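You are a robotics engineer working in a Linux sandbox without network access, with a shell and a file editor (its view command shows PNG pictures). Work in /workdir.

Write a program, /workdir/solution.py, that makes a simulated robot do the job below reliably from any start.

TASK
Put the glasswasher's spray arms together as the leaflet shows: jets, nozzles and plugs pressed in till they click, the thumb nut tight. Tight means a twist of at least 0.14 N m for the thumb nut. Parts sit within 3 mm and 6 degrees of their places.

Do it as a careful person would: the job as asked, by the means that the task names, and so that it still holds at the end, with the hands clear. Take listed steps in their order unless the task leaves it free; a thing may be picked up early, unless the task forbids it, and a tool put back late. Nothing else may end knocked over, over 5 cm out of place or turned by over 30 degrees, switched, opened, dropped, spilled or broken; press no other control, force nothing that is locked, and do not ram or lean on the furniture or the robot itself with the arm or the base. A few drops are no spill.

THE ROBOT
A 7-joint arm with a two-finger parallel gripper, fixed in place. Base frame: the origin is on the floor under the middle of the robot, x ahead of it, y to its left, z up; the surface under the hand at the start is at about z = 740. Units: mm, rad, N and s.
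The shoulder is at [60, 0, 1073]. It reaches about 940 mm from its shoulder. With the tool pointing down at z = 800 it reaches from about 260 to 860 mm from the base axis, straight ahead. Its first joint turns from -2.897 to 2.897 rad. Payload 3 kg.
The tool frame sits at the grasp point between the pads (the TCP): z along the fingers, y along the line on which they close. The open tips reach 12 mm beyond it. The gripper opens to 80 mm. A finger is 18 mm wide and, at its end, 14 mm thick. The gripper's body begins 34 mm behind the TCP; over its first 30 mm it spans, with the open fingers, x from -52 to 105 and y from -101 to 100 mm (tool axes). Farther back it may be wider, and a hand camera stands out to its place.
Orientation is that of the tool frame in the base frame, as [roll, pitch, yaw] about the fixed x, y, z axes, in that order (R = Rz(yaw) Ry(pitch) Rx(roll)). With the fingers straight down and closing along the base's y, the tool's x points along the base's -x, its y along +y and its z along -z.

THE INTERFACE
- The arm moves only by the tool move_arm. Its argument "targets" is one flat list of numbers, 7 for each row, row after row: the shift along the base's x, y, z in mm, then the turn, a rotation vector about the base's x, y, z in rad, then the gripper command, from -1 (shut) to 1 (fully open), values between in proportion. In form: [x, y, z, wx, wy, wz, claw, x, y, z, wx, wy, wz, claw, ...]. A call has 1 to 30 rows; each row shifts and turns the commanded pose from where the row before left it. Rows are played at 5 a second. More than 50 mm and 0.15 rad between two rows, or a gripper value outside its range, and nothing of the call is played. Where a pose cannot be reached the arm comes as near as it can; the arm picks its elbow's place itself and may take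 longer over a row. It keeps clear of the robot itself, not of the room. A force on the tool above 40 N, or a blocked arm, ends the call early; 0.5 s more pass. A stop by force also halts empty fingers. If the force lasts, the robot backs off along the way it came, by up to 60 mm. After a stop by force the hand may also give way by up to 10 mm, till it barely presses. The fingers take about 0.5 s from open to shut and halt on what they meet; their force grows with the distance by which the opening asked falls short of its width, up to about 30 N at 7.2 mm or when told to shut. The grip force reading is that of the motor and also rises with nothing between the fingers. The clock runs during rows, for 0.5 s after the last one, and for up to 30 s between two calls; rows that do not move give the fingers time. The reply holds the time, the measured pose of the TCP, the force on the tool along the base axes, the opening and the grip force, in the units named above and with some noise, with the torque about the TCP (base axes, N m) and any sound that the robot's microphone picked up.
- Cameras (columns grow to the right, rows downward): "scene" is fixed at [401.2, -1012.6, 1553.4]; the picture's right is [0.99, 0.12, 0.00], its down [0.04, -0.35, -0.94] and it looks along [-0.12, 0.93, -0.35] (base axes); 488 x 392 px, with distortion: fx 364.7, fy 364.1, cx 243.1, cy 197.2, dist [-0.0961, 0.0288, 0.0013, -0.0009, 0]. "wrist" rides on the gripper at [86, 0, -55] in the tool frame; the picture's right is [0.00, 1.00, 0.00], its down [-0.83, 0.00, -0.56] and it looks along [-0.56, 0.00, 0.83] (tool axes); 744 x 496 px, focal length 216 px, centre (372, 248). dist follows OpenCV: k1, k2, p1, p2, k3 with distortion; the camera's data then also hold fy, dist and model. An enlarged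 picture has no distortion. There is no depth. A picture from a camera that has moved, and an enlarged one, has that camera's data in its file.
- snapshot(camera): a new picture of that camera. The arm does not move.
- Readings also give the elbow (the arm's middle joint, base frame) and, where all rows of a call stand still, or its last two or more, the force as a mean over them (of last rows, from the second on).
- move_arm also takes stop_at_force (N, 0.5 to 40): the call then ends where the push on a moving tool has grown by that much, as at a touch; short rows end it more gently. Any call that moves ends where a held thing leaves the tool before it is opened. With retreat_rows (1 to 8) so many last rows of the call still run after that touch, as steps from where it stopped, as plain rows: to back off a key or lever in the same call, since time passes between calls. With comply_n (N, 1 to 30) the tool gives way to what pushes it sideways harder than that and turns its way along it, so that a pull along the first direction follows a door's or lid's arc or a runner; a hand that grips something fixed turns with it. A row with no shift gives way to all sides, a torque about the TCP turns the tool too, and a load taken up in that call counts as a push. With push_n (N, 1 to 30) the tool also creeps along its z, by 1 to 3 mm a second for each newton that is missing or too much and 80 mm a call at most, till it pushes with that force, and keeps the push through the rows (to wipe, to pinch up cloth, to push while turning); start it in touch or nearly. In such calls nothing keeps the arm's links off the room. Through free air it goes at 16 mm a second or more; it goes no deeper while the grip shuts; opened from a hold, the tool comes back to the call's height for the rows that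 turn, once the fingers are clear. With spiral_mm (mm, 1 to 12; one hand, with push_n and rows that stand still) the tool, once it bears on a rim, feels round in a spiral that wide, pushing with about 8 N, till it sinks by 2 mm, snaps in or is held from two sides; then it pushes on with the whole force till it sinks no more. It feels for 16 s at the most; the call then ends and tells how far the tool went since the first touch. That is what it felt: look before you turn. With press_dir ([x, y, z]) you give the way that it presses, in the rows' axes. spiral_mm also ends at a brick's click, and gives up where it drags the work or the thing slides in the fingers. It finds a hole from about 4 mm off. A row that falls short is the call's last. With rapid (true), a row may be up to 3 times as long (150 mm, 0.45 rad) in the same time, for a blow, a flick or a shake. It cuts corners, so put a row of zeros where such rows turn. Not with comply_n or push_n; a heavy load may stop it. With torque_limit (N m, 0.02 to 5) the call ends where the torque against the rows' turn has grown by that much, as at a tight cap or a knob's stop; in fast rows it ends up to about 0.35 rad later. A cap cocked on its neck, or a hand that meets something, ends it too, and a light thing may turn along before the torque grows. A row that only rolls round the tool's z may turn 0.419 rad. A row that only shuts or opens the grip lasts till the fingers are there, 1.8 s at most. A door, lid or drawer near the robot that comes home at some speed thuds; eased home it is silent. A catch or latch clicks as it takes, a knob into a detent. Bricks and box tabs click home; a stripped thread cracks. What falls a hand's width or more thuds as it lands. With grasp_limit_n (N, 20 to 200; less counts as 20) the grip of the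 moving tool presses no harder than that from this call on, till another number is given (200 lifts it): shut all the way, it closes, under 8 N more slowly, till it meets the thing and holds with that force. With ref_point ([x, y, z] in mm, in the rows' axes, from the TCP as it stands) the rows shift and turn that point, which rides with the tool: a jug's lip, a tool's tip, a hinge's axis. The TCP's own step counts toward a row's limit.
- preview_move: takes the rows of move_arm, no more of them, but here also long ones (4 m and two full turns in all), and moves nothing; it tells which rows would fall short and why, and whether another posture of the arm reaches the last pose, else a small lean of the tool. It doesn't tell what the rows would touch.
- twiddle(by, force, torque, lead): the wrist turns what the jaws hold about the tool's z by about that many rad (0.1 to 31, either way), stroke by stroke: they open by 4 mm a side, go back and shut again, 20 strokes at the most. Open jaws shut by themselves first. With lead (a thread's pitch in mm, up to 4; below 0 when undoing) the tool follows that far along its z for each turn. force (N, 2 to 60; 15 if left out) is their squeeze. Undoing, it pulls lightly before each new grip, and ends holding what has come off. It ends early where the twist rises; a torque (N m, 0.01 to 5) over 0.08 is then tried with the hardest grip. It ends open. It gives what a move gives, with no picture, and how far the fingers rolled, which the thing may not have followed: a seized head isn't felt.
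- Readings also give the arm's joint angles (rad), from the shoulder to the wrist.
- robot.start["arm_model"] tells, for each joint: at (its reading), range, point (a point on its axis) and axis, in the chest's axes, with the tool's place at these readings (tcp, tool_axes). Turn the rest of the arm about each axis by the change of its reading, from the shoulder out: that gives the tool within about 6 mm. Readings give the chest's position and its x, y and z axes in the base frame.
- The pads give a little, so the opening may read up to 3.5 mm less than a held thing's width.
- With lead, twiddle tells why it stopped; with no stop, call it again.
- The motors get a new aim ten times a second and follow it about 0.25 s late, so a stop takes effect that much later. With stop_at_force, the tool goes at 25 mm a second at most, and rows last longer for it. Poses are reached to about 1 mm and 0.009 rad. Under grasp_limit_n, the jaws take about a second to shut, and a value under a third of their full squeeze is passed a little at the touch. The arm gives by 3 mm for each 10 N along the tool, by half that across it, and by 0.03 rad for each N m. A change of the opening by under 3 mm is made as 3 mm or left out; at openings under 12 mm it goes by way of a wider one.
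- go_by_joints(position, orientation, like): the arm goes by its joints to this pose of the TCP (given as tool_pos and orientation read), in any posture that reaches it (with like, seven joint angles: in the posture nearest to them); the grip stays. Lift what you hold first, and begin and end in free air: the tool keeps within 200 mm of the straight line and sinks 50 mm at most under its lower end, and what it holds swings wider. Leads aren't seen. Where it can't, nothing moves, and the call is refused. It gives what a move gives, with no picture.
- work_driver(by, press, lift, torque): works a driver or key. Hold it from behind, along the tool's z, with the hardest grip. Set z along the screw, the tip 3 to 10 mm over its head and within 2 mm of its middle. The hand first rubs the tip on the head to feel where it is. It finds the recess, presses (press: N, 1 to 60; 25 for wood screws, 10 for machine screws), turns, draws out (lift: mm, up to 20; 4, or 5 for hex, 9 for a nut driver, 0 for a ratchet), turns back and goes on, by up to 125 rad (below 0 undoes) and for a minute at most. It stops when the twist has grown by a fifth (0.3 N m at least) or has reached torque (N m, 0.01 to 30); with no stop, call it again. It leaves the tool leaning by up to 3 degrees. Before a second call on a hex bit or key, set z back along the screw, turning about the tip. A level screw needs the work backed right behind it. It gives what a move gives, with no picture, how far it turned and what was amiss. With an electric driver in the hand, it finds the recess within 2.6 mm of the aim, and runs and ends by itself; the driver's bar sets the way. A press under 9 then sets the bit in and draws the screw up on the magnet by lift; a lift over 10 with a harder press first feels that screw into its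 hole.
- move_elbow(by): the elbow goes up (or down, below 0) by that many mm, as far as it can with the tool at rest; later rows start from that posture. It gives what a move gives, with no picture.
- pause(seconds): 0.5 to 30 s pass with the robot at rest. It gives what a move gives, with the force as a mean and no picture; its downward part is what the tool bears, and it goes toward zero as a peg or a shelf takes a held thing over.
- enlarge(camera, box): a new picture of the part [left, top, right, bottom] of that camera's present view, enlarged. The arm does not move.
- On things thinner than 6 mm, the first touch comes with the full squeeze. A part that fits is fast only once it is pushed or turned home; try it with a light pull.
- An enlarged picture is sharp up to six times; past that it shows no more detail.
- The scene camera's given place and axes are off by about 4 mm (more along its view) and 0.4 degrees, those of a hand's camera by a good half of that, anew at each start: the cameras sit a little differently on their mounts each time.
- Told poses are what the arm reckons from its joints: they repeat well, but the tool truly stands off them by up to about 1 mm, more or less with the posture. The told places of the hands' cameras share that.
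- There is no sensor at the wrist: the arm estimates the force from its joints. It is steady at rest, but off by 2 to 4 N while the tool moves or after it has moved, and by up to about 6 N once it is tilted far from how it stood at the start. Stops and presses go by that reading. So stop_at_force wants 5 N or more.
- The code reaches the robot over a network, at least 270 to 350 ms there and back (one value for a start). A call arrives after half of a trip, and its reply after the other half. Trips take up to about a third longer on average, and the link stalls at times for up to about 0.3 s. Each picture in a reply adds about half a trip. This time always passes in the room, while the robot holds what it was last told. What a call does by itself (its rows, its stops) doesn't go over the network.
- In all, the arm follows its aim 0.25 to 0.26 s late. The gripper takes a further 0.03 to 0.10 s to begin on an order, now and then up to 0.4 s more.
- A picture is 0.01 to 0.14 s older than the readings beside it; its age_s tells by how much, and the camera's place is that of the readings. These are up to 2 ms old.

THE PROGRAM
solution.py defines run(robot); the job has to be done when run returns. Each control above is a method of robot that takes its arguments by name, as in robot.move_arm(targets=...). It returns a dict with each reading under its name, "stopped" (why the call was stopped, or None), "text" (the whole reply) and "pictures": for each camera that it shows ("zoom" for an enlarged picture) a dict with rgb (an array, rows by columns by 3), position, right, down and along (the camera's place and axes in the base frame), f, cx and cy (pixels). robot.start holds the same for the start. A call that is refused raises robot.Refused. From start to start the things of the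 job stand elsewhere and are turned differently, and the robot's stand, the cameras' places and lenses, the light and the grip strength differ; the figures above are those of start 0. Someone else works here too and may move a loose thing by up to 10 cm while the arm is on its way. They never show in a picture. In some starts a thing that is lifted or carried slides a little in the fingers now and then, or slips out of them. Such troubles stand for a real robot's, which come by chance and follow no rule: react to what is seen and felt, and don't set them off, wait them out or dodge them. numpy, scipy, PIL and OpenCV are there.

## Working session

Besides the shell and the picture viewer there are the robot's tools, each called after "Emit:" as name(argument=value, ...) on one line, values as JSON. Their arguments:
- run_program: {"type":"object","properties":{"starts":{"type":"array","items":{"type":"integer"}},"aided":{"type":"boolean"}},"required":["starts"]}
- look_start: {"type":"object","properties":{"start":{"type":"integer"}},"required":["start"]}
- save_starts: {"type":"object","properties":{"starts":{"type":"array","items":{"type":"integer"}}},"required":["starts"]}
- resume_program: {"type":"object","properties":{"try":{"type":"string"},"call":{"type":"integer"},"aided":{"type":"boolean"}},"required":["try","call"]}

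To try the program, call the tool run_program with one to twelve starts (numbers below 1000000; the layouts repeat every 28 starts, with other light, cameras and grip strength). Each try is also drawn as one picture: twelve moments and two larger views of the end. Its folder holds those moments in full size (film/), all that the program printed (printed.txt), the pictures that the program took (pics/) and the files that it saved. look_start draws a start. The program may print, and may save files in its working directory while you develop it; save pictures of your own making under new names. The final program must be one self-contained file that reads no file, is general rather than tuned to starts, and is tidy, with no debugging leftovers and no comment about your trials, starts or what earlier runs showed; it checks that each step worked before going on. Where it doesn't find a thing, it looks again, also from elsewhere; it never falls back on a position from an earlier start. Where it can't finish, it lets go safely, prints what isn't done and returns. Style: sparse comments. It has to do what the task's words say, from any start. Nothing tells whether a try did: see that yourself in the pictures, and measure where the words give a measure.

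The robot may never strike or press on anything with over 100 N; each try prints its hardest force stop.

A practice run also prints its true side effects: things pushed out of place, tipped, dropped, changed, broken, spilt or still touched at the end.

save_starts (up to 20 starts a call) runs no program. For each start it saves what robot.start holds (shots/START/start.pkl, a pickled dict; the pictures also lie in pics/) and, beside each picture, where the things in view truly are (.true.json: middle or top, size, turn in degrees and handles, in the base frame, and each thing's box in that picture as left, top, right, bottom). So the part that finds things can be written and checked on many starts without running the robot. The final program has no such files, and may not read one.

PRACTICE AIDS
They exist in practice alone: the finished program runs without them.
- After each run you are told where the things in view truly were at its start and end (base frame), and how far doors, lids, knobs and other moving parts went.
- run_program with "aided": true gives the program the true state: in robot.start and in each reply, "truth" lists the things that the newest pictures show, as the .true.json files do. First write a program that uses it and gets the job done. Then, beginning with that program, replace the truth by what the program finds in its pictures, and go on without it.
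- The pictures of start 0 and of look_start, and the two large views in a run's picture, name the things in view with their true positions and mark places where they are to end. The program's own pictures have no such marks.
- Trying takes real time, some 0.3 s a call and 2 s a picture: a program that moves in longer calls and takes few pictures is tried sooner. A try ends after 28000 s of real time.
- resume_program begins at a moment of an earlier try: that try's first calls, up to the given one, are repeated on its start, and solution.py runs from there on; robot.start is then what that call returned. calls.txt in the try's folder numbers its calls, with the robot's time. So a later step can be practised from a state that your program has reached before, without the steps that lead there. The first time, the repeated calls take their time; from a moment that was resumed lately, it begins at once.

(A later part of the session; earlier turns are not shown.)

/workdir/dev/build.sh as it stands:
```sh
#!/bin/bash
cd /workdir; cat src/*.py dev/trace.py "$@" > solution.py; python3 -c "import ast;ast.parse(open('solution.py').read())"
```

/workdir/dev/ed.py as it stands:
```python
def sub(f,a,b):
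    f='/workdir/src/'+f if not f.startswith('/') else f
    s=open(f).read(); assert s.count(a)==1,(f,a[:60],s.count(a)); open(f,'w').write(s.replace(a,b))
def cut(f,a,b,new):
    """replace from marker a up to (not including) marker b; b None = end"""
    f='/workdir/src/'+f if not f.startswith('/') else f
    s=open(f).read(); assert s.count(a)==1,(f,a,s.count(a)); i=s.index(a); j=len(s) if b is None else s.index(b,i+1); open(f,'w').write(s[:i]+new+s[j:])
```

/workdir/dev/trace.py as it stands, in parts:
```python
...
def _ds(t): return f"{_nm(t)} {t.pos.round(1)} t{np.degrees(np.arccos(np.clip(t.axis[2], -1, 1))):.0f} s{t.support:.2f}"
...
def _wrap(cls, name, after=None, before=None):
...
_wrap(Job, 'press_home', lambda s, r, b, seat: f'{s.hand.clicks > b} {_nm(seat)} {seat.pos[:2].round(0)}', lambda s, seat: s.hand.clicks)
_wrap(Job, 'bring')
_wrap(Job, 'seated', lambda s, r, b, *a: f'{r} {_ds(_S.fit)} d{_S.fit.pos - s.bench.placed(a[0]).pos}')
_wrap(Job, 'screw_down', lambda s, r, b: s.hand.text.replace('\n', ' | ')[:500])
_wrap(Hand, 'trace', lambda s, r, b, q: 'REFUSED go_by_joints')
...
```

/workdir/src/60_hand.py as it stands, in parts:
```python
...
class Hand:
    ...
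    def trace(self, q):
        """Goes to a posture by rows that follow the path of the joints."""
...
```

```bash
cd /workdir; cat src/70_find.py; cat dev/s1.py; cat dev/sim.py; cat /tmp/x1.py
```

```text
FREE_POSE = np.array([8.0, 8.0, 8.0, 0.6, 0.6, 0.6])


def balance(view, pixels):
    """Sets the colour gains so that these neutral pixels come out as a grey of 1."""
    view.lens.gain = (1 / np.maximum(np.median(pixels.reshape(-1, 3), axis=0), 1)).astype(np.float32)
    view.maps.clear()


def correlate(field, grid, points, weights, yaw):
    """The weighted sum of the field under a pattern of points, for every place of the pattern."""
    cells = np.rint(points[:, :2] @ rot_z(yaw - grid.yaw)[:2, :2].T / grid.step).astype(int)
    half = np.abs(cells).max(0) + 1
    kernel = np.zeros(2 * half[::-1] + 1, np.float32)
    np.add.at(kernel, (cells[:, 1] + half[1], cells[:, 0] + half[0]), weights)
    return cv2.filter2D(field.astype(np.float32), -1, kernel, borderType=cv2.BORDER_CONSTANT)


def peaks(scores, count, apart):
    """The best places in a stack of score maps, as (score, layer, cell)."""
    best, layer, found = scores.max(0), scores.argmax(0), []
    for _ in range(count):
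        row, column = np.unravel_index(best.argmax(), best.shape)
        found.append((best[row, column], layer[row, column], (column, row)))
        cv2.circle(best, (int(column), int(row)), int(apart), -9.0, -1)
    return found


def colour_field(views, name, grid, z):
    free = [view.flatten("free", grid, z) for view in views]
    total = sum(np.minimum(view.flatten(name, grid, z), 1) * f for view, f in zip(views, free))
    return total / np.maximum(sum(free), min(2, len(views)))


def edge_field(views, grid, z):
    """Edge directions on the plane z as doubled angles, averaged over the views."""
    total, seen = np.zeros((2, *grid.shape), np.float32), 0
    for view in views:
        image = np.log(view.flatten("rgb", grid, z) + 0.2)
        free = cv2.erode(view.flatten("free", grid, z), np.ones((3, 3), np.uint8)) > 0.99
        gx, gy = cv2.Sobel(image, -1, 1, 0), cv2.Sobel(image, -1, 0, 1)
        total += np.stack([(gx * gx - gy * gy).sum(2), 2 * (gx * gy).sum(2)]) * free / ((gx * gx + gy * gy).sum(2) + 0.3)
        seen = seen + free
    return [cv2.GaussianBlur(part / np.maximum(seen, min(2, len(views))), (0, 0), 0.7) for part in total]


def edge_scores(shape, views, grid, z, yaws):
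    """How well the shape's upper edges lie on picture edges, at every place and yaw."""
    edges = shape.edges[shape.creases | (shape.edges[:, 3, 2] > 0.99)]
    heights = np.round(edges[:, 0, 2] / 2) * 2
    scores = np.zeros((len(yaws), *grid.shape), np.float32)
    for height in np.unique(heights):
        points, tangents = edges[heights == height, 0], edges[heights == height, 1]
        if len(points) > 0.1 * len(edges):
            cos, sin = edge_field(views, grid, z + points[:, 2].mean())
            for score, yaw in zip(scores, yaws):
                twice = 2 * (bearing(tangents) + yaw - grid.yaw)
                score -= correlate(cos, grid, points, np.cos(twice), yaw) + correlate(sin, grid, points, np.sin(twice), yaw)
    return scores / len(edges)


def find_trays(view, foot):
    grid, yaws = Grid(foot, 1150, 7.0), np.radians(np.arange(0, 180, 4))
    green = colour_field([view], "green", grid, TRAY_Z + 4)
    rim = TRAY.edges[TRAY.edges[:, 0, 2] > 0]
    points = np.vstack([rim[:, 0] - 9 * rim[:, 2], rim[:, 0] + 14 * rim[:, 2]])
    scores = np.array([correlate(green, grid, points, np.repeat([1, -1], len(rim)) / len(rim), yaw) for yaw in yaws])
    trays = []
    for score, layer, cell in peaks(scores, 2, 220 / grid.step):
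        pos, yaw = grid.world(cell, TABLE_Z), yaws[layer]
        if score > 0.55 and 250 < norm((pos - foot)[:2]) < 1000:
            trays.append(Thing(TRAY, pos, rot_z(yaw + np.pi * (heading(yaw + np.pi / 2) @ (pos - foot) < 0))))
            trays[-1].support = score
    return trays


def ring_tone(thing, views):
    """The share of a ring's shown face that has its colour; a black face may gleam, so there the wall counts too."""
    shape, out, shares = thing.shape, heading(np.arange(16) * np.pi / 8), []
    face = out * (shape.radius + shape.bore) / 2
    zones = [(face, -UP), (face + shape.high * UP, UP), (shape.radius * out + shape.high / 2 * UP, out)]
    for view in views:
        tones = []
        for points, normals in zones[:3 if shape.colour == "black" else 2]:
            facing = (unit(thing.local(view.eye) - points) * normals).sum(1) > 0.1
            points = thing.world(points[facing & view.sees(thing.world(points))])
            tones += [view.sample(shape.colour, view.project(points)).clip(0, 1).mean()] if len(points) else []
        shares += [max(tones)] if tones else []
    return np.mean(shares) if shares else 0.0


def resting(shape, spot, frames):
    """Where the origin of a part lies when it touches the ground at a spot."""
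    return spot - np.outer((np.array(frames)[:, 2] @ skin(shape.blocks, 3.0).T).min(1), UP)


def flipped(thing):
    return Thing(thing.shape, thing.world(2 * thing.shape.blocks[0, :3]), thing.R @ np.diag([1.0, -1.0, -1.0]))


def fit_fallen(starts, views, others):
    """Matches of a thing that leans, or lies on its side or back, about where upright ones were tried."""
    shape, trials = starts[0].shape, []
    shifts = [[x, y, 0] for x in (-14, 0, 14) for y in (-7, 7)] if shape in ARMS else [[0, 0, 0]]
    for start, way, shift in itertools.product(starts, shape.ways, shifts):
        R = start.R @ way
        pos = resting(shape, start.world(shift), [R])[0] - at_height(R @ shape.blocks[0, :3], 0)
        trials.append(fit(Thing(shape, pos, R), views, (12, 8, 5, 3, 2), FREE_POSE, others))
    return sorted(trials, key=lambda trial: -trial.support)[:6]


def find_level(shape, views, grid, heights, yaws=(0.0,), others=(), count=3):
    """The best match of a shape that rests near one of the heights, upright if that fits well; or None."""
    scores = np.concatenate([edge_scores(shape, views, grid, z, yaws) for z in heights])
    if shape.colour:
        face = heading(np.arange(24) * np.pi / 12) * (shape.radius + shape.bore) / 2
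        tones = [correlate(colour_field(views, shape.colour, grid, z + shape.high), grid, face, 1 / 24, 0.0) for z in heights]
        scores = (np.maximum(scores, 0) + 0.1) * ramp(np.array(tones), 0.05, 0.55)
    starts = [Thing(shape, grid.world(cell, heights[layer // len(yaws)]), rot_z(yaws[layer % len(yaws)]))
              for score, layer, cell in peaks(scores, count, 12 / grid.step)]

    def weighed(thing, spread, penalty=0.0):
        fit(thing, views, (5, 3, 2, 1.5, 1), spread, others)
        if shape.ways:
            gap = distance_to([TABLE, *others], thing.world(skin(shape.blocks, 6.0)), 9.0).min()
            tone = ramp(ring_tone(thing, views), 0.1, 0.7) if shape.colour else 1.0
            thing.support = thing.support * tone * (-4.5 < gap < 6) - penalty
        return thing

    def likeliest(*things):
        return max(things, key=lambda thing: thing.support)

    best = likeliest(*(weighed(start.copy(), level(10, 3, 0.1 if len(yaws) > 1 else 1e-5)) for start in starts))
    if shape.ways and best.support < 0.8:
        best = likeliest(best, *(weighed(trial, FREE_POSE, 0.07) for trial in fit_fallen(starts[:3], views, others)))
    if shape in (RINSE_ARM, NUT):
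        best = likeliest(best, weighed(flipped(best), FREE_POSE, 0.07 * (best.axis[2] > -0.9)))
    elif shape.colour and best.axis[2] < 0:
        twin = flipped(best)
        best.pos, best.R = twin.pos, twin.R
    return best if best.support > 0.3 else None


def find_leaflet(views, middle, yaw):
    """The leaning card, from the bright foot line nearest the front."""
    grid, yaws = Grid(middle, (420, 260), 3.0, yaw), yaw + np.radians(np.arange(-20, 21, 1.5))
    foot = np.outer(np.linspace(-208, 208, 120), [1.0, 0.0])
    steps = []
    for view in views:
        light = cv2.dilate(np.log(view.flatten("grey", grid, TABLE_Z + 2) + 0.2), np.ones((2, 2), np.uint8))
        free = cv2.erode(view.flatten("free", grid, TABLE_Z + 2), np.ones((13, 3), np.uint8)) > 0.99
        front = np.roll(ndimage.median_filter(light, (7, 1)), 5, 0)
        behind = np.roll(ndimage.median_filter(light, (5, 1)), -3, 0)
        green = cv2.dilate(view.flatten("green", grid, TABLE_Z + 2), np.ones((9, 3), np.uint8))
        steps.append(np.where(free, np.clip((behind - front) / 0.25, -1, 1) * (1 - green), np.nan))
    field = np.nan_to_num(np.fmin.reduce(steps))
    ends = np.outer(np.r_[-250:-220:3, 220:250:3], [1.0, 0.0])
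    weights = np.r_[np.ones(len(foot)), -np.ones(len(ends))] / len(foot)
    scores = np.array([correlate(field, grid, np.vstack([foot, ends]), weights, y) for y in yaws])
    score, layer, cell = peaks(ndimage.uniform_filter1d(scores, 3, 1), 1, 1)[0]
    if score > 0.4:
        return Thing(LEAFLET, grid.world(cell, TABLE_Z), rot_z(yaws[layer]) @ rot([np.pi / 2 - LEAFLET_LEAN, 0, 0]))
    return None


def find_heaps(views, grid):
    """Large blue patches, such as a cloth, as tall blocks."""
    blue = (colour_field(views, "blue", grid, TABLE_Z + 25) > 0.3).astype(np.uint8)
    blue = cv2.morphologyEx(blue, cv2.MORPH_OPEN, np.ones((int(55 / grid.step),) * 2, np.uint8))
    heaps = []
    for contour in cv2.findContours(blue, cv2.RETR_EXTERNAL, cv2.CHAIN_APPROX_SIMPLE)[0]:
        corner, size = np.reshape(cv2.boundingRect(contour), (2, 2))
        shape = Shape().block(size * grid.step / 2 + 15, 30, 0, 170)
        heaps.append(Thing(shape, grid.world(corner + size / 2, TABLE_Z), grid.axes))
    return heaps


START_AXES = np.vstack([heading(np.arange(n) * 2 * np.pi / n + tilt) * np.sin(tilt) + UP * np.cos(tilt)
                        for n, tilt in ((6, 0.7), (8, np.pi / 2), (5, 2.4))])


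def fit_any_way(shape, middle, views, others):
    """The likeliest resting pose of a push-fit part whose head lies about middle."""
    coarse = Window(shape, middle, views, others, 2.0)
    rough = [coarse.fit(Thing(shape, middle - 5 * axis, frame_about(axis)), 4, FREE_POSE) for axis in START_AXES]
    rough.sort(key=lambda part: -part.support)
    middle, probes, trials = head_middle(rough[0]), skin(shape.blocks, 3.0), []
    window = Window(shape, middle, views, others, 1.0)

    def judge(part, solids, bonus):
        gap = abs(distance_to(solids, part.world(probes), 9.0).min()) if solids else 0.0
        trials.append((np.log(1 - min(part.support, 0.999)) - bonus + 0.12 * max(gap - 1.2, 0), part))

    for part in rough[:4]:
        judge(window.fit(part, 6, FREE_POSE), [TABLE, *others], 0.0)
    for floor in (TABLE_Z, TRAY_Z, TRAY_Z + 7, RACK_Z):
        for axis, rise in ((UP, STEM), (-UP, shape.high)):
            if abs(floor + rise + 6 * axis[2] - middle[2]) < 9:
                part = Thing(shape, at_height(middle, floor + rise), frame_about(axis))
                judge(window.fit(part, 4, level(8, 0.15)), [TABLE, *others], 0.45)
    for rack in (thing for thing in others if thing.shape is RACK):
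        for hole in rack.world(RACK.holes):
            if norm(hole + 7 * UP - middle) < 9:
                judge(window.fit(Thing(shape, hole), 3, level(1.5, 0.15)), [], 0.5)
    return min(trials, key=lambda trial: trial[0])[1]


def fit_held(start, view, side, others):
    """The pose of a thing between the pads, where it may have slid down or swung about the closing line."""
    shape, trials = start.shape, []
    across = unit(np.cross(start.pos - view.eye, side))
    axes = np.column_stack([np.cross(side, across), side, across])
    # Size tells little about depth, so guesses that fix the depth come first.
    firm = [0.1, 1.0, 2.0, 0.005, 0.04 if shape.profile else 0.005, 0.005]
    free = [3.0, 2.0, 3.0, 0.05, 0.3, 0.05] if shape.profile else [2.5, 1.0, 2.5, 0.005, 0.08, 0.005]
    guesses = [(firm, slide, 0) for slide in (0, 2.5, 5, 8, 12) if shape not in ARMS]
    guesses += [(free, slide, swing) for swing in (0, 0.3, -0.3)[:3 if shape.profile else 1] for slide in (0, 4, 8, 12)]
    window = shape.profile and Window(shape, head_middle(start), [view], others, 0.8)
    for spread, slide, swing in guesses:
        guess = Thing(shape, start.pos - slide * UP, rot(swing * side) @ start.R)
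        if window and spread is free:
            window.fit(guess, 15, spread, axes)
        trial = fit(Thing(shape.close, guess.pos, guess.R), [view], (3, 2, 1.2, 0.8, 0.6, 0.6), spread, others, axes)
        stray = abs((trial.pos - guess.pos) @ across) if spread is firm else 0.0
        trials.append((trial.support - 0.004 * stray ** 2 - 0.003 * slide - 0.07 * (spread is free), trial))
        if trial.support > 0.86 and stray < 2:
            break
    best = max(trials, key=lambda trial: trial[0])[1]
    shown, whole = (len(visible_edges(best, view, things)[0]) for things in (others, ()))
    return best if best.support > (0.55 if shape.profile else 0.4) and shown > 0.5 * whole else None


def nearby(things, point, reach=50.0):
    return [thing for thing in things if thing is not TABLE and thing.distance(point) < reach]


def find_push_fits(shape, views, grid, others, count, top=44.0):
    """Parts of one colour, from where the views agree on that colour; the other things are left out."""
    heights = TABLE_Z + np.arange(2, top, 3.0)
    volume = np.array([colour_field(views, shape.colour, grid, z) for z in heights]) ** 2
    volume = ndimage.uniform_filter(volume, [3, *[int(1.3 * shape.radius / grid.step)] * 2], mode="constant")
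    volume -= ndimage.uniform_filter(volume.max(0), int(70 / grid.step))
    solids, found = [thing for thing in others if thing.shape not in (TRAY, RACK, TABLE.shape, HUB, *ARMS)], []

    def estimate(middle, rest):
        shown, near = [view for view in views if view.sees(middle)], nearby(others + rest, middle)
        part = fit_any_way(shape, middle, shown, near)
        probes, part.views = part.world(np.vstack([skin(shape.blocks, 3.0), 5 * UP])), shown
        rests = distance_to([TABLE, *near], probes, 9.0).min() < 4
        part.support *= len(shown) > 1 and rests and distance_to(solids + rest, probes, 1.0).min() > -3.5
        return part

    for score, layer, cell in peaks(volume, count + 14, 1.5 * shape.radius / grid.step):
        middle = grid.world(cell, heights[layer])
        sure = sum(part.support > 0.9 for part in found)
        if score > 0.1 and sure < count and len(found) < count + 2 and distance_to(solids + found, middle, 5.0) > 3:
            found += [part for part in [estimate(middle, found)] if part.support > 0.45]
    for k, part in enumerate(found):
        rest = found[:k] + found[k + 1:]
        if nearby(rest, head_middle(part), 32):
            found[k] = estimate(head_middle(part), rest)
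    return sorted((part for part in found if part.support > 0.7), key=lambda part: -part.support)[:count]


import sys; sys.path.insert(0,'/workdir/dev')
from lib import *
def setup(d):
    W=pickle.load(open(f'/workdir/runs/{d}/world.pkl','rb')); n=int(d.split('start')[1]); J=job_from(W,n); B=J.bench
    ns=[k for k in shots(d)]; vs=[]
    for k in ns:
        Jk,v=moment(d,k)
        if Jk.bench.rack is None and Jk.bench.stand is not None:
            v.lens=J.hand.lens; v.mount(J.hand.lens.error); v.n=k; vs.append(v)
    return J,vs,n
def ds(t): return f"{t.shape.name.split()[1]} {t.pos.round(0)} t{np.degrees(np.arccos(np.clip(t.axis[2], -1, 1))):.0f} s{t.support:.2f}"
def check(B,n):
    T=[t for t in truth(n)]; out=[]
    for t in T:
        sh=SH.get(t['name'])
        if sh is None or sh in ARMS or sh is HUB: continue
        c=np.array(t['centre']); m=[(norm(p.world((sh.low+sh.high)/2*UP)-c),p) for p in B.loose if p.shape is sh]
        dist,p=min(m,key=lambda x:x[0]) if m else (999,None)
        if dist>4.5: out.append(f"MISS {t['name']} {c} near {ds(p) if dist<30 else None}")
    return out
if __name__=='__main__':
  for d in sys.argv[1:]:
    J,vs,n=setup(d); B=J.bench; t0=time.time(); B.loose=[t for t in B.loose if t.shape in ARMS]
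    B.gather(vs,box(B.trays[0].pos,(290,320),B.trays[0].yaw),[s for s in KIT if s not in ARMS])
    print(d,len(vs),f'{time.time()-t0:.0f}s','missing',[(s.name,B.missing(s)) for s in KIT if B.missing(s)],check(B,n),'weak',[ds(t) for t in B.loose if t.shape not in ARMS and t.support<(.88 if t.shape.profile else .6)],flush=True)
"""nominal offline run of the planner"""
import sys; sys.path.insert(0,'/workdir/dev')
import lib
from s1 import *
def tl(R): return round(np.degrees(np.arctan2(R[2, 0], -R[2, 2])))
def world(d):
    f=f'/tmp/w_{d}.pkl'; n=int(d.split('start')[1])
    if not os.path.exists(f):
        J,vs,n=setup(d); B=J.bench; B.loose=[t for t in B.loose if t.shape in ARMS]
        B.gather(vs,box(B.trays[0].pos,(290,320),B.trays[0].yaw),[s for s in KIT if s not in ARMS])
        W=pickle.load(open(f'/workdir/runs/{d}/world.pkl','rb')); W['loose']=[(t.shape.name,t.pos,t.R) for t in B.loose]; pickle.dump(W,open(f,'wb'))
    return job_from(pickle.load(open(f,'rb')),n)
def state(B):
    pk=lambda t:(next((k for k,v in SH.items() if v is t.shape),t.shape.blocks),t.pos,t.R)
    return dict(fixtures=[pk(t) for t in B.fixtures],loose=[pk(t) for t in B.loose],mounted=[pk(t) for t in B.mounted],stand=pk(B.stand),load=None,wanted={s.name:n for s,n in B.wanted.items()},q=B.hand.q,err=np.zeros(6),gain=np.ones(3))
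def sim(d):
    J=world(d); B=J.bench; B.scan=lambda *a:None; out=[]; t0=time.time(); worst=0
    for shape in (BUSH, WASH_ARM, JET, PLUG, SPACER, RINSE_ARM, NOZZLE, WASHER, NUT):
        free=seats(shape); k=0
        while free:
            t1=time.time(); k+=1
            try:
                if k>3*KIT[shape]+2: raise Retry('loop')
                p=J.next_plan(shape,free)
            except Retry as e:
                pickle.dump((state(B),[s.pos for s in free]),open(f'/tmp/f_{d}_{shape.name.split()[1]}.pkl','wb'))
                out.append(f'\n  FAIL {e} {[ds(t) for t in B.loose if t.shape is shape]} free {[s.pos[:2].round() for s in free]}\n ')
                B.loose=[t for t in B.loose if t.shape is not shape]
                for s in free: B.add_mounted(s)
                break
            worst=max(worst,time.time()-t1)
            part=p.part; B.loose.remove(part); t=round(np.degrees(np.arccos(np.clip(part.axis[2],-1,1))))
            a,b=tl(part.R@p.take_turn),tl(p.target.R@p.held.R.T); nm=part.shape.name.split()[1][:3]
            if p.seat:
                if shape is WASH_ARM: B.stand.R=rot_z(p.target.yaw)
                B.add_mounted(p.seat); free.remove(p.seat); B.wanted[shape]-=1
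                out.append(f'{nm}:{p.cost:.1f}(t{t} {a}/{b} L{p.lift:.0f})' if p.cost>1.2 else nm[0])
            else:
                s=part.shape; T=p.target
                if s.profile and abs(T.axis[2])<.6: T=Thing(s,at_height(T.pos,s.radius+(TRAY_Z if distance_to(B.trays,at_height(T.pos,TABLE_Z+2),1.)<0 else TABLE_Z)),rot_z(bearing(T.axis))@rot([0,np.pi/2,0]))
                B.loose.append(T); out.append(f'[{nm} t{t} aside{"" if p.grip.true else "G"}{"RACK" if T.axis[2]>.99 and s.profile else ""} {p.cost:.1f} {a}/{b}]')
    print(d[4:],f'{time.time()-t0:.0f}s max {worst:.0f}s',' '.join(out),flush=True)
if __name__=='__main__':
    for d in sys.argv[1:]: sim(d)

ORDER = (WASHER, NUT)
STACK[WASHER] = 36.0
_lower = Job.lower_in
def _l2(self, entry, nudge):
    if self.plan.seat.shape is NUT:
        a = np.random.default_rng(int(abs(self.hand.pos[0]) // 10)).uniform(0, 6.28)
        nudge = tuple(np.array(nudge) + 2.2 / 0.6 * heading(a)[:2])
    return _lower(self, entry, nudge)
Job.lower_in = _l2
```

```bash
cd /workdir; python3 - <<'E'
import sys; sys.path.insert(0,'dev')
from ed import *
sub('/workdir/dev/trace.py',"_wrap(Job, 'bring')","_wrap(Job, 'bring')\n_wrap(Chooser, 'slide', lambda s, r, b, p: f'{_ds(p)} {r and r[1]}')\n_wrap(Job, 'drag', lambda s, r, b, p: 'done')")
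E
export OMP_NUM_THREADS=1; (python3 dev/s1.py 026_start54 026_start55 026_start56 026_start57 026_start59 026_start60 > /tmp/a.txt 2>&1 &  python3 dev/s1.py 026_start61 026_start62 026_start63 026_start64 026_start65 > /tmp/b.txt 2>&1; wait); cat /tmp/a.txt /tmp/b.txt; dev/build.sh
```

```text
026_start54 6 15s missing [] [] weak []
026_start55 6 15s missing [] [] weak []
026_start56 6 19s missing [] [] weak []
026_start57 6 22s missing [] [] weak []
026_start59 6 16s missing [] [] weak []
026_start60 6 21s missing [] [] weak []
026_start61 6 17s missing [] [] weak []
026_start62 6 19s missing [] [] weak []
026_start63 6 19s missing [] [] weak []
026_start64 6 12s missing [] [] weak []
026_start65 6 15s missing [] [] weak []
```

Emit:
run_program(starts=[58,66,67,68,69,70,71,72,73,74,75,91])

```text
start 58: the program ran to its end; ended at 3200 s after 1197 calls; force stops 1, the hardest at 54 N; side effects: none; picture: runs/027_start58/film.png
truly, at the start (base frame, mm): spray arm hub middle [-3.0, 690.0, 806.0], turned 30.0 degrees; wash arm middle [-266.0, 591.0, 772.0], turned 99.0 degrees; rinse arm middle [-375.0, 557.0, 753.0], turned -85.0 degrees; bearing bush middle [185.0, 662.0, 750.0], turned -119.0 degrees; arm spacer middle [321.0, 637.0, 754.0], turned -140.0 degrees; thrust washer middle [159.0, 733.0, 749.0], turned -10.0 degrees; wash jet middle [175.0, 574.0, 761.0], turned 157.0 degrees; wash jet middle [215.0, 479.0, 761.0], turned -6.0 degrees; wash jet middle [382.0, 665.0, 763.0], turned -118.0 degrees; wash jet middle [356.0, 510.0, 756.0], turned 72.0 degrees; wash jet middle [137.0, 602.0, 756.0], turned 25.0 degrees; wash jet middle [255.0, 763.0, 756.0], turned 2.0 degrees; end plug middle [120.0, 424.0, 752.0],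 turned 170.0 degrees; end plug middle [323.0, 559.0, 761.0], turned -6.0 degrees; rinse nozzle middle [209.0, 444.0, 754.0], turned 26.0 degrees; rinse nozzle middle [247.0, 444.0, 752.0], turned 103.0 degrees
truly, at the end (base frame, mm): spray arm hub middle [-3.0, 690.0, 806.0], turned 30.0 degrees; wash arm middle [-3.0, 690.0, 816.0], turned 48.0 degrees; rinse arm middle [-375.0, 557.0, 753.0], turned -85.0 degrees; bearing bush middle [-3.0, 690.0, 782.0], turned -107.0 degrees; arm spacer middle [321.0, 636.0, 754.0], turned -140.0 degrees; thrust washer middle [27.0, 512.0, 745.0], turned -75.0 degrees; wash jet middle [-30.0, 660.0, 812.0], turned -93.0 degrees; wash jet middle [67.0, 769.0, 812.0], turned 6.0 degrees; wash jet middle [36.0, 710.0, 767.0], turned -50.0 degrees; wash jet middle [-52.0, 636.0, 812.0], turned 174.0 degrees; wash jet middle [23.0, 720.0, 812.0], turned -86.0 degrees; wash jet middle [45.0, 745.0, 812.0], turned 10.0 degrees; end plug middle [120.0, 424.0, 752.0], turned 170.0 degrees; end plug middle [323.0, 559.0, 761.0], turned -6.0 degrees; rinse nozzle middle [209.0, 444.0, 754.0], turned 26.0 degrees; rinse nozzle middle [247.0, 444.0, 753.0], turned 103.0 degrees
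Not done: no wash jet was found; not fitted: 1 x rinse arm, 1 x arm spacer, 1 x thrust washer, 1 x thumb nut, 1 x wash jet, 2 x end plug, 4 x rinse nozzle

start 66: the program ran to its end; ended at 1575 s after 727 calls; force stops 0; side effects: none; picture: runs/027_start66/film.png
truly, at the start (base frame, mm): spray arm hub middle [459.0, 528.0, 806.0], turned -179.0 degrees; wash arm middle [229.0, 670.0, 772.0], turned 44.0 degrees; rinse arm middle [160.0, 742.0, 753.0], turned 44.0 degrees; bearing bush middle [625.0, 301.0, 750.0], turned -64.0 degrees; arm spacer middle [648.0, 412.0, 754.0], turned 146.0 degrees; thrust washer middle [682.0, 360.0, 749.0], turned -59.0 degrees; wash jet middle [768.0, 427.0, 754.0], turned 138.0 degrees; wash jet middle [513.0, 209.0, 761.0], turned -45.0 degrees; wash jet middle [550.0, 362.0, 756.0], turned 87.0 degrees; wash jet middle [544.0, 241.0, 761.0], turned -45.0 degrees; wash jet middle [482.0, 300.0, 756.0], turned -161.0 degrees; wash jet middle [601.0, 63.0, 752.0], turned -27.0 degrees; end plug middle [674.0, 507.0, 752.0], turned 113.0 degrees; end plug middle [645.0, 101.0, 752.0], turned -111.0 degrees; rinse nozzle middle [548.0, 173.0, 762.0], turned -45.0 degrees; rinse nozzle middle [531.0, 144.0, 752.0], turned 63.0 degrees
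truly, at the end (base frame, mm): spray arm hub middle [460.0, 528.0, 806.0], turned -179.0 degrees; wash arm middle [460.0, 529.0, 816.0], turned 15.0 degrees; rinse arm middle [460.0, 529.0, 837.0], turned 105.0 degrees; bearing bush middle [460.0, 529.0, 782.0], turned -29.0 degrees; arm spacer middle [460.0, 530.0, 818.0], turned 42.0 degrees; thrust washer middle [460.0, 528.0, 851.0], turned -44.0 degrees; wash jet middle [562.0, 557.0, 812.0], turned 62.0 degrees; wash jet middle [358.0, 501.0, 812.0], turned -17.0 degrees; wash jet middle [530.0, 548.0, 812.0], turned 90.0 degrees; wash jet middle [389.0, 510.0, 812.0], turned -9.0 degrees; wash jet middle [421.0, 518.0, 812.0], turned 50.0 degrees; wash jet middle [498.0, 540.0, 812.0], turned 70.0 degrees; end plug middle [326.0, 492.0, 811.0], turned -141.0 degrees; end plug middle [594.0, 566.0, 811.0], turned -25.0 degrees; rinse nozzle middle [493.0, 408.0, 850.0], turned -75.0 degrees; rinse nozzle middle [477.0, 466.0, 850.0], turned 14.0 degrees
The spray arms are assembled.

start 67: the program ran to its end; ended at 1319 s after 646 calls; force stops 0; side effects: none; picture: runs/027_start67/film.png
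truly, at the start (base frame, mm): spray arm hub middle [150.0, 599.0, 806.0], turned -85.0 degrees; wash arm middle [-130.0, 606.0, 772.0], turned 98.0 degrees; rinse arm middle [-229.0, 593.0, 753.0], turned 98.0 degrees; bearing bush middle [436.0, 607.0, 750.0], turned -94.0 degrees; arm spacer middle [405.0, 720.0, 754.0], turned 71.0 degrees; thrust washer middle [296.0, 617.0, 745.0], turned -51.0 degrees; wash jet middle [296.0, 546.0, 752.0], turned 47.0 degrees; wash jet middle [424.0, 463.0, 761.0], turned -4.0 degrees; wash jet middle [482.0, 676.0, 756.0], turned -42.0 degrees; wash jet middle [427.0, 508.0, 761.0], turned -4.0 degrees; wash jet middle [527.0, 626.0, 756.0], turned 155.0 degrees; wash jet middle [383.0, 422.0, 763.0], turned 73.0 degrees; end plug middle [303.0, 490.0, 752.0], turned 178.0 degrees; end plug middle [298.0, 438.0, 752.0], turned 110.0 degrees; rinse nozzle middle [473.0, 459.0, 762.0], turned -4.0 degrees; rinse nozzle middle [494.0, 424.0, 752.0], turned 87.0 degrees
truly, at the end (base frame, mm): spray arm hub middle [151.0, 600.0, 806.0], turned -85.0 degrees; wash arm middle [152.0, 600.0, 816.0], turned -129.0 degrees; rinse arm middle [151.0, 600.0, 837.0], turned 141.0 degrees; bearing bush middle [150.0, 599.0, 782.0], turned -153.0 degrees; arm spacer middle [151.0, 600.0, 818.0], turned -153.0 degrees; thrust washer middle [151.0, 599.0, 851.0], turned 36.0 degrees; wash jet middle [84.0, 518.0, 812.0], turned 63.0 degrees; wash jet middle [126.0, 569.0, 812.0], turned 143.0 degrees; wash jet middle [177.0, 631.0, 812.0], turned -136.0 degrees; wash jet middle [105.0, 543.0, 812.0], turned 35.0 degrees; wash jet middle [198.0, 656.0, 812.0], turned -177.0 degrees; wash jet middle [219.0, 682.0, 812.0], turned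 87.0 degrees; end plug middle [240.0, 707.0, 811.0], turned -121.0 degrees; end plug middle [63.0, 492.0, 811.0], turned 163.0 degrees; rinse nozzle middle [55.0, 679.0, 850.0], turned 53.0 degrees; rinse nozzle middle [202.0, 559.0, 850.0], turned -55.0 degrees
The spray arms are assembled.

start 68: the program ran to its end; ended at 3721 s after 1638 calls; force stops 0; side effects: arms rinse jet on the floor; picture: runs/027_start68/film.png
truly, at the start (base frame, mm): spray arm hub middle [480.0, 516.0, 806.0], turned 85.0 degrees; wash arm middle [283.0, 623.0, 772.0], turned 43.0 degrees; rinse arm middle [215.0, 696.0, 753.0], turned 43.0 degrees; bearing bush middle [675.0, 279.0, 750.0], turned -45.0 degrees; arm spacer middle [726.0, 214.0, 754.0], turned 38.0 degrees; thrust washer middle [720.0, 381.0, 749.0], turned 143.0 degrees; wash jet middle [569.0, 247.0, 759.0], turned 144.0 degrees; wash jet middle [583.0, 138.0, 761.0], turned -45.0 degrees; wash jet middle [869.0, 267.0, 763.0], turned -137.0 degrees; wash jet middle [646.0, 30.0, 759.0], turned 11.0 degrees; wash jet middle [823.0, 219.0, 756.0], turned 137.0 degrees; wash jet middle [814.0, 130.0, 752.0], turned 13.0 degrees; end plug middle [711.0, 320.0, 756.0], turned 89.0 degrees; end plug middle [713.0, 72.0, 760.0], turned -148.0 degrees; rinse nozzle middle [538.0, 86.0, 748.0], turned -139.0 degrees; rinse nozzle middle [651.0, 134.0, 762.0], turned -45.0 degrees
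truly, at the end (base frame, mm): spray arm hub middle [492.0, 568.0, 806.0], turned 87.0 degrees; wash arm middle [491.0, 568.0, 816.0], turned -17.0 degrees; rinse arm middle [485.0, 476.0, 800.0], turned 49.0 degrees; arm spacer middle [491.0, 568.0, 818.0], turned -122.0 degrees; thrust washer middle [721.0, 381.0, 749.0], turned 143.0 degrees; wash jet middle [561.0, 546.0, 812.0], turned -142.0 degrees; wash jet middle [390.0, 599.0, 812.0], turned -38.0 degrees; wash jet middle [529.0, 556.0, 812.0], turned 45.0 degrees; wash jet middle [421.0, 589.0, 812.0], turned 25.0 degrees; wash jet middle [453.0, 579.0, 812.0], turned 134.0 degrees; wash jet middle [593.0, 536.0, 812.0], turned 68.0 degrees; end plug middle [624.0, 527.0, 811.0], turned 86.0 degrees; end plug middle [358.0, 608.0, 811.0], turned 96.0 degrees; rinse nozzle middle [453.0, 425.0, 772.0], turned -14.0 degrees; rinse nozzle middle [534.0, 518.0, 813.0], turned 113.0 degrees; rinse nozzle middle [415.0, 382.0, 753.0], turned 104.0 degrees
Not done: no rinse nozzle was found; not fitted: 1 x thrust washer, 1 x thumb nut, 1 x rinse nozzle

start 69: the program ran to its end; ended at 1555 s after 763 calls; force stops 0; side effects: none; picture: runs/027_start69/film.png
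truly, at the start (base frame, mm): spray arm hub middle [6.0, 684.0, 806.0], turned -6.0 degrees; bearing bush middle [430.0, 637.0, 750.0], turned -30.0 degrees; arm spacer middle [380.0, 625.0, 754.0], turned 0.0 degrees; thrust washer middle [302.0, 644.0, 749.0], turned -96.0 degrees; wash jet middle [227.0, 540.0, 760.0], turned 21.0 degrees; wash jet middle [330.0, 427.0, 760.0], turned -69.0 degrees; wash jet middle [269.0, 427.0, 760.0], turned -48.0 degrees; wash jet middle [315.0, 505.0, 761.0], turned 0.0 degrees; wash jet middle [454.0, 541.0, 756.0], turned 95.0 degrees; wash jet middle [346.0, 744.0, 756.0], turned 156.0 degrees; end plug middle [267.0, 709.0, 756.0], turned 145.0 degrees; end plug middle [295.0, 734.0, 756.0], turned -155.0 degrees; rinse nozzle middle [365.0, 460.0, 762.0], turned 0.0 degrees; rinse nozzle middle [450.0, 447.0, 752.0], turned 179.0 degrees; rinse nozzle middle [365.0, 505.0, 762.0], turned 0.0 degrees; rinse nozzle middle [373.0, 429.0, 752.0], turned 102.0 degrees
truly, at the end (base frame, mm): spray arm hub middle [5.0, 684.0, 806.0], turned -6.0 degrees; wash arm middle [6.0, 684.0, 816.0], turned 38.0 degrees; rinse arm middle [6.0, 684.0, 837.0], turned 128.0 degrees; bearing bush middle [6.0, 684.0, 782.0], turned 35.0 degrees; arm spacer middle [6.0, 684.0, 818.0], turned 15.0 degrees; thrust washer middle [6.0, 684.0, 851.0], turned -69.0 degrees; wash jet middle [-52.0, 639.0, 812.0], turned 114.0 degrees; wash jet middle [38.0, 708.0, 812.0], turned 72.0 degrees; wash jet middle [64.0, 728.0, 812.0], turned -89.0 degrees; wash jet middle [-78.0, 619.0, 812.0], turned 13.0 degrees; wash jet middle [90.0, 748.0, 812.0], turned 167.0 degrees; wash jet middle [-26.0, 659.0, 812.0], turned 111.0 degrees; end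 plug middle [116.0, 769.0, 811.0], turned 53.0 degrees; end plug middle [-104.0, 599.0, 811.0], turned -79.0 degrees; rinse nozzle middle [-70.0, 782.0, 850.0], turned 151.0 degrees; rinse nozzle middle [46.0, 632.0, 850.0], turned -82.0 degrees
The spray arms are assembled.

start 70: the program ran to its end; ended at 1694 s after 790 calls; force stops 0; side effects: none; picture: runs/027_start70/film.png
truly, at the start (base frame, mm): spray arm hub middle [443.0, 625.0, 806.0], turned 23.0 degrees; bearing bush middle [659.0, 331.0, 750.0], turned 7.0 degrees; arm spacer middle [738.0, 293.0, 754.0], turned -18.0 degrees; thrust washer middle [680.0, 484.0, 749.0], turned -115.0 degrees; wash jet middle [628.0, 125.0, 756.0], turned 180.0 degrees; wash jet middle [523.0, 223.0, 756.0], turned 125.0 degrees; wash jet middle [585.0, 422.0, 763.0], turned -169.0 degrees; wash jet middle [580.0, 276.0, 761.0], turned -45.0 degrees; wash jet middle [747.0, 427.0, 756.0], turned 81.0 degrees; wash jet middle [472.0, 308.0, 763.0], turned 21.0 degrees; end plug middle [832.0, 339.0, 756.0], turned -95.0 degrees; end plug middle [550.0, 369.0, 756.0], turned 10.0 degrees; rinse nozzle middle [655.0, 160.0, 752.0], turned 123.0 degrees; rinse nozzle middle [590.0, 157.0, 752.0], turned 47.0 degrees; rinse nozzle middle [615.0, 241.0, 762.0], turned -45.0 degrees; rinse nozzle middle [650.0, 205.0, 762.0], turned -45.0 degrees
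truly, at the end (base frame, mm): spray arm hub middle [443.0, 625.0, 806.0], turned 23.0 degrees; wash arm middle [442.0, 625.0, 816.0], turned -121.0 degrees; rinse arm middle [442.0, 625.0, 837.0], turned 151.0 degrees; bearing bush middle [443.0, 625.0, 782.0], turned 90.0 degrees; arm spacer middle [442.0, 625.0, 818.0], turned -110.0 degrees; thrust washer middle [442.0, 625.0, 851.0], turned -78.0 degrees; wash jet middle [463.0, 659.0, 812.0], turned 167.0 degrees; wash jet middle [422.0, 591.0, 812.0], turned -94.0 degrees; wash jet middle [388.0, 534.0, 812.0], turned -146.0 degrees; wash jet middle [480.0, 688.0, 812.0], turned 170.0 degrees; wash jet middle [405.0, 563.0, 812.0], turned 102.0 degrees; wash jet middle [497.0, 716.0, 812.0], turned -136.0 degrees; end plug middle [371.0, 506.0, 811.0], turned 1.0 degrees; end plug middle [514.0, 744.0, 811.0], turned -88.0 degrees; rinse nozzle middle [386.0, 657.0, 850.0], turned -139.0 degrees; rinse nozzle middle [333.0, 686.0, 850.0], turned -112.0 degrees
The spray arms are assembled.

start 71: the program ran to its end; ended at 1315 s after 632 calls; force stops 0; side effects: none; picture: runs/027_start71/film.png
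truly, at the start (base frame, mm): spray arm hub middle [66.0, 583.0, 806.0], turned -50.0 degrees; wash arm middle [-162.0, 608.0, 772.0], turned 92.0 degrees; rinse arm middle [-262.0, 604.0, 753.0], turned 92.0 degrees; bearing bush middle [335.0, 626.0, 750.0], turned -1.0 degrees; arm spacer middle [470.0, 642.0, 754.0], turned -177.0 degrees; thrust washer middle [490.0, 714.0, 749.0], turned 14.0 degrees; wash jet middle [215.0, 484.0, 750.0], turned -37.0 degrees; wash jet middle [367.0, 460.0, 761.0], turned -1.0 degrees; wash jet middle [290.0, 607.0, 756.0], turned 7.0 degrees; wash jet middle [368.0, 505.0, 761.0], turned -1.0 degrees; wash jet middle [403.0, 645.0, 756.0], turned -152.0 degrees; end plug middle [283.0, 544.0, 757.0], turned -107.0 degrees; rinse nozzle middle [469.0, 429.0, 752.0], turned 115.0 degrees; rinse nozzle middle [369.0, 431.0, 752.0], turned 76.0 degrees; rinse nozzle middle [468.0, 503.0, 762.0], turned -1.0 degrees; thumb nut middle [419.0, 712.0, 754.0], turned -75.0 degrees
truly, at the end (base frame, mm): spray arm hub middle [66.0, 583.0, 806.0], turned -50.0 degrees; wash arm middle [67.0, 583.0, 816.0], turned 48.0 degrees; rinse arm middle [67.0, 583.0, 837.0], turned 139.0 degrees; bearing bush middle [66.0, 583.0, 782.0], turned -85.0 degrees; arm spacer middle [67.0, 583.0, 818.0], turned -57.0 degrees; thrust washer middle [66.0, 582.0, 851.0], turned -117.0 degrees; wash jet middle [115.0, 637.0, 812.0], turned 87.0 degrees; wash jet middle [-3.0, 503.0, 812.0], turned 23.0 degrees; wash jet middle [41.0, 553.0, 812.0], turned 153.0 degrees; wash jet middle [137.0, 662.0, 812.0], turned 23.0 degrees; wash jet middle [94.0, 613.0, 812.0], turned -127.0 degrees; wash jet middle [19.0, 528.0, 812.0], turned -109.0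 degrees; end plug middle [-25.0, 479.0, 811.0], turned -23.0 degrees; end plug middle [159.0, 687.0, 811.0], turned 60.0 degrees; rinse nozzle middle [116.0, 540.0, 850.0], turned 118.0 degrees; rinse nozzle middle [161.0, 500.0, 850.0], turned 45.0 degrees
The spray arms are assembled.

start 72: the program ran to its end; ended at 4373 s after 1900 calls; force stops 0; side effects: arms rinse jet on the floor; picture: runs/027_start72/film.png
truly, at the start (base frame, mm): spray arm hub middle [6.0, 658.0, 806.0], turned 23.0 degrees; wash arm middle [-218.0, 647.0, 772.0], turned 97.0 degrees; rinse arm middle [-317.0, 636.0, 753.0], turned 97.0 degrees; bearing bush middle [207.0, 652.0, 750.0], turned 125.0 degrees; arm spacer middle [314.0, 662.0, 754.0], turned -21.0 degrees; thrust washer middle [204.0, 774.0, 749.0], turned -32.0 degrees; wash jet middle [283.0, 743.0, 756.0], turned 129.0 degrees; wash jet middle [367.0, 477.0, 759.0], turned 57.0 degrees; wash jet middle [178.0, 535.0, 756.0], turned 56.0 degrees; wash jet middle [265.0, 555.0, 761.0], turned 0.0 degrees; wash jet middle [402.0, 576.0, 756.0], turned -57.0 degrees; wash jet middle [406.0, 720.0, 756.0], turned -18.0 degrees; end plug middle [167.0, 714.0, 763.0], turned 56.0 degrees; end plug middle [146.0, 811.0, 752.0], turned -135.0 degrees; rinse nozzle middle [252.0, 477.0, 755.0], turned 92.0 degrees; rinse nozzle middle [365.0, 510.0, 762.0], turned 0.0 degrees
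truly, at the end (base frame, mm): spray arm hub middle [6.0, 659.0, 806.0], turned 23.0 degrees; wash arm middle [6.0, 659.0, 816.0], turned 80.0 degrees; rinse arm middle [6.0, 658.0, 837.0], turned 170.0 degrees; arm spacer middle [7.0, 658.0, 818.0], turned -121.0 degrees; thrust washer middle [204.0, 774.0, 749.0], turned -32.0 degrees; wash jet middle [0.0, 619.0, 812.0], turned -177.0 degrees; wash jet middle [-12.0, 554.0, 812.0], turned -43.0 degrees; wash jet middle [-6.0, 587.0, 812.0], turned 49.0 degrees; end plug middle [-17.0, 522.0, 811.0], turned 77.0 degrees; rinse nozzle middle [70.0, 647.0, 850.0], turned -172.0 degrees; rinse nozzle middle [-117.0, 680.0, 850.0], turned 54.0 degrees; thumb nut middle [390.0, 655.0, 754.0], turned 86.0 degrees; arm tray middle [-272.0, 641.0, 745.0], turned 7.0 degrees; jet tray middle [290.0, 635.0, 749.0], turned 0.0 degrees; spray arm leaflet middle [116.0, 959.0, 873.0], turned 3.0 degrees
Not done: no rinse nozzle was found; not fitted: 1 x thrust washer, 1 x thumb nut, 1 x rinse nozzle

start 73: the program ran to its end; ended at 4040 s after 1338 calls; force stops 0; side effects: none; picture: runs/027_start73/film.png
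truly, at the start (base frame, mm): spray arm hub middle [60.0, 544.0, 806.0], turned 117.0 degrees; wash arm middle [-172.0, 547.0, 772.0], turned 100.0 degrees; rinse arm middle [-230.0, 552.0, 753.0], turned 98.0 degrees; bearing bush middle [383.0, 700.0, 750.0], turned 66.0 degrees; arm spacer middle [527.0, 660.0, 754.0], turned -79.0 degrees; thrust washer middle [313.0, 347.0, 745.0], turned -78.0 degrees; wash jet middle [389.0, 627.0, 756.0], turned 51.0 degrees; wash jet middle [399.0, 427.0, 761.0], turned -2.0 degrees; wash jet middle [440.0, 708.0, 756.0], turned -123.0 degrees; wash jet middle [401.0, 472.0, 761.0], turned -2.0 degrees; wash jet middle [575.0, 437.0, 752.0], turned 69.0 degrees; wash jet middle [365.0, 355.0, 752.0], turned 18.0 degrees; end plug middle [474.0, 662.0, 756.0], turned -108.0 degrees; end plug middle [313.0, 474.0, 756.0], turned -34.0 degrees; rinse nozzle middle [449.0, 425.0, 762.0], turned -2.0 degrees; rinse nozzle middle [516.0, 394.0, 752.0], turned 86.0 degrees
truly, at the end (base frame, mm): spray arm hub middle [60.0, 543.0, 806.0], turned 117.0 degrees; wash arm middle [60.0, 544.0, 816.0], turned 160.0 degrees; rinse arm middle [-76.0, 576.0, 822.0], turned 72.0 degrees; bearing bush middle [60.0, 544.0, 782.0], turned 67.0 degrees; arm spacer middle [60.0, 544.0, 818.0], turned -146.0 degrees; thrust washer middle [313.0, 347.0, 745.0], turned -78.0 degrees; wash jet middle [-8.0, 569.0, 810.0], turned 117.0 degrees; wash jet middle [-39.0, 580.0, 809.0], turned 79.0 degrees; wash jet middle [23.0, 557.0, 811.0], turned 97.0 degrees; wash jet middle [98.0, 530.0, 813.0], turned -47.0 degrees; wash jet middle [129.0, 519.0, 814.0], turned 156.0 degrees; wash jet middle [160.0, 508.0, 815.0], turned 94.0 degrees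; end plug middle [-70.0, 591.0, 808.0], turned -32.0 degrees; end plug middle [191.0, 497.0, 815.0], turned 175.0 degrees; rinse nozzle middle [449.0, 426.0, 762.0], turned -2.0 degrees; rinse nozzle middle [516.0, 394.0, 753.0], turned 86.0 degrees
Not done: the part is not where it was; not fitted: 1 x rinse arm, 1 x thrust washer, 1 x thumb nut, 4 x rinse nozzle

start 74: the program ran to its end; ended at 1441 s after 675 calls; force stops 0; side effects: none; picture: runs/027_start74/film.png
truly, at the start (base frame, mm): spray arm hub middle [364.0, 443.0, 806.0], turned 173.0 degrees; wash arm middle [223.0, 667.0, 772.0], turned 44.0 degrees; rinse arm middle [131.0, 776.0, 753.0], turned -140.0 degrees; bearing bush middle [655.0, 305.0, 750.0], turned 131.0 degrees; arm spacer middle [689.0, 246.0, 754.0], turned -115.0 degrees; thrust washer middle [715.0, 374.0, 749.0], turned 104.0 degrees; wash jet middle [473.0, 309.0, 752.0], turned -59.0 degrees; wash jet middle [605.0, 66.0, 756.0], turned 17.0 degrees; wash jet middle [717.0, 42.0, 750.0], turned -149.0 degrees; wash jet middle [531.0, 142.0, 756.0], turned 120.0 degrees; wash jet middle [653.0, 390.0, 756.0], turned 156.0 degrees; wash jet middle [854.0, 353.0, 752.0], turned 55.0 degrees; end plug middle [819.0, 209.0, 752.0], turned -12.0 degrees; end plug middle [743.0, 209.0, 756.0], turned 57.0 degrees; rinse nozzle middle [583.0, 138.0, 762.0], turned -45.0 degrees; rinse nozzle middle [619.0, 103.0, 762.0], turned -45.0 degrees
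truly, at the end (base frame, mm): spray arm hub middle [364.0, 443.0, 806.0], turned 173.0 degrees; wash arm middle [364.0, 444.0, 816.0], turned -10.0 degrees; rinse arm middle [364.0, 444.0, 837.0], turned 81.0 degrees; bearing bush middle [364.0, 444.0, 782.0], turned 59.0 degrees; arm spacer middle [364.0, 444.0, 818.0], turned 175.0 degrees; thrust washer middle [364.0, 443.0, 851.0], turned 130.0 degrees; wash jet middle [436.0, 432.0, 812.0], turned -129.0 degrees; wash jet middle [325.0, 451.0, 812.0], turned 81.0 degrees; wash jet middle [260.0, 462.0, 812.0], turned -40.0 degrees; wash jet middle [469.0, 426.0, 812.0], turned 98.0 degrees; wash jet middle [292.0, 456.0, 812.0], turned 123.0 degrees; wash jet middle [403.0, 437.0, 812.0], turned 72.0 degrees; end plug middle [501.0, 421.0, 811.0], turned 49.0 degrees; end plug middle [227.0, 467.0, 811.0], turned 85.0 degrees; rinse nozzle middle [343.0, 320.0, 850.0], turned -2.0 degrees; rinse nozzle middle [384.0, 567.0, 850.0], turned 6.0 degrees
The spray arms are assembled.

start 75: the program ran to its end; ended at 1569 s after 739 calls; force stops 0; side effects: none; picture: runs/027_start75/film.png
truly, at the start (base frame, mm): spray arm hub middle [36.0, 640.0, 806.0], turned -140.0 degrees; wash arm middle [-179.0, 593.0, 772.0], turned 94.0 degrees; rinse arm middle [-298.0, 603.0, 753.0], turned 89.0 degrees; bearing bush middle [342.0, 627.0, 750.0], turned 3.0 degrees; arm spacer middle [442.0, 631.0, 754.0], turned 2.0 degrees; thrust washer middle [245.0, 726.0, 745.0], turned -31.0 degrees; wash jet middle [293.0, 538.0, 759.0], turned -157.0 degrees; wash jet middle [521.0, 526.0, 756.0], turned 140.0 degrees; wash jet middle [512.0, 608.0, 756.0], turned -72.0 degrees; wash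 jet middle [382.0, 508.0, 761.0], turned 2.0 degrees; wash jet middle [334.0, 598.0, 757.0], turned 76.0 degrees; wash jet middle [336.0, 683.0, 756.0], turned 72.0 degrees; end plug middle [283.0, 488.0, 763.0], turned 114.0 degrees; end plug middle [480.0, 557.0, 761.0], turned 2.0 degrees; rinse nozzle middle [432.0, 431.0, 755.0], turned 32.0 degrees; rinse nozzle middle [499.0, 439.0, 752.0], turned 92.0 degrees
truly, at the end (base frame, mm): spray arm hub middle [36.0, 640.0, 806.0], turned -140.0 degrees; wash arm middle [36.0, 640.0, 816.0], turned -34.0 degrees; rinse arm middle [35.0, 640.0, 837.0], turned 56.0 degrees; bearing bush middle [36.0, 640.0, 782.0], turned -2.0 degrees; arm spacer middle [36.0, 640.0, 818.0], turned -44.0 degrees; thrust washer middle [36.0, 640.0, 851.0], turned 31.0 degrees; wash jet middle [96.0, 599.0, 812.0], turned -79.0 degrees; wash jet middle [-53.0, 699.0, 812.0], turned -111.0 degrees; wash jet middle [-25.0, 680.0, 812.0], turned -4.0 degrees; wash jet middle [124.0, 581.0, 812.0], turned 52.0 degrees; wash jet middle [2.0, 662.0, 812.0], turned -5.0 degrees; wash jet middle [69.0, 617.0, 812.0], turned -23.0 degrees; end plug middle [151.0, 562.0, 811.0], turned 165.0 degrees; end plug middle [-80.0, 717.0, 811.0], turned 66.0 degrees; rinse nozzle middle [-34.0, 536.0, 850.0], turned -102.0 degrees; rinse nozzle middle [-1.0, 586.0, 850.0], turned -95.0 degrees
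The spray arms are assembled.

start 91: the program ran to its end; ended at 1711 s after 809 calls; force stops 1, the hardest at 40 N; side effects: none; picture: runs/027_start91/film.png
truly, at the start (base frame, mm): spray arm hub middle [156.0, 542.0, 806.0], turned -88.0 degrees; wash arm middle [-117.0, 589.0, 772.0], turned 90.0 degrees; rinse arm middle [-217.0, 588.0, 753.0], turned 90.0 degrees; bearing bush middle [367.0, 630.0, 750.0], turned -43.0 degrees; arm spacer middle [468.0, 595.0, 754.0], turned 92.0 degrees; thrust washer middle [363.0, 705.0, 749.0], turned 130.0 degrees; wash jet middle [261.0, 406.0, 750.0], turned 168.0 degrees; wash jet middle [408.0, 457.0, 761.0], turned -2.0 degrees; wash jet middle [409.0, 502.0, 761.0], turned -2.0 degrees; wash jet middle [351.0, 777.0, 750.0], turned -1.0 degrees; wash jet middle [608.0, 680.0, 752.0], turned 40.0 degrees; end plug middle [321.0, 485.0, 757.0], turned -136.0 degrees; end plug middle [548.0, 526.0, 760.0], turned -65.0 degrees; rinse nozzle middle [444.0, 426.0, 752.0], turned 59.0 degrees; rinse nozzle middle [485.0, 426.0, 752.0], turned 85.0 degrees; rinse nozzle middle [524.0, 424.0, 752.0], turned 104.0 degrees
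truly, at the end (base frame, mm): spray arm hub middle [156.0, 542.0, 806.0], turned -88.0 degrees; wash arm middle [157.0, 542.0, 816.0], turned -151.0 degrees; rinse arm middle [157.0, 542.0, 837.0], turned 119.0 degrees; bearing bush middle [156.0, 542.0, 782.0], turned -176.0 degrees; arm spacer middle [157.0, 542.0, 818.0], turned 108.0 degrees; thrust washer middle [156.0, 542.0, 851.0], turned -42.0 degrees; wash jet middle [192.0, 561.0, 812.0], turned -97.0 degrees; wash jet middle [122.0, 523.0, 812.0], turned 125.0 degrees; wash jet middle [93.0, 507.0, 812.0], turned -111.0 degrees; wash jet middle [221.0, 578.0, 812.0], turned 2.0 degrees; wash jet middle [64.0, 490.0, 812.0], turned -90.0 degrees; wash jet middle [250.0, 594.0, 812.0], turned 111.0 degrees; end plug middle [35.0, 474.0, 811.0], turned -71.0 degrees; end plug middle [278.0, 610.0, 811.0], turned 2.0 degrees; rinse nozzle middle [96.0, 651.0, 850.0], turned -157.0 degrees; rinse nozzle middle [218.0, 433.0, 850.0], turned 52.0 degrees
The spray arms are assembled.
```

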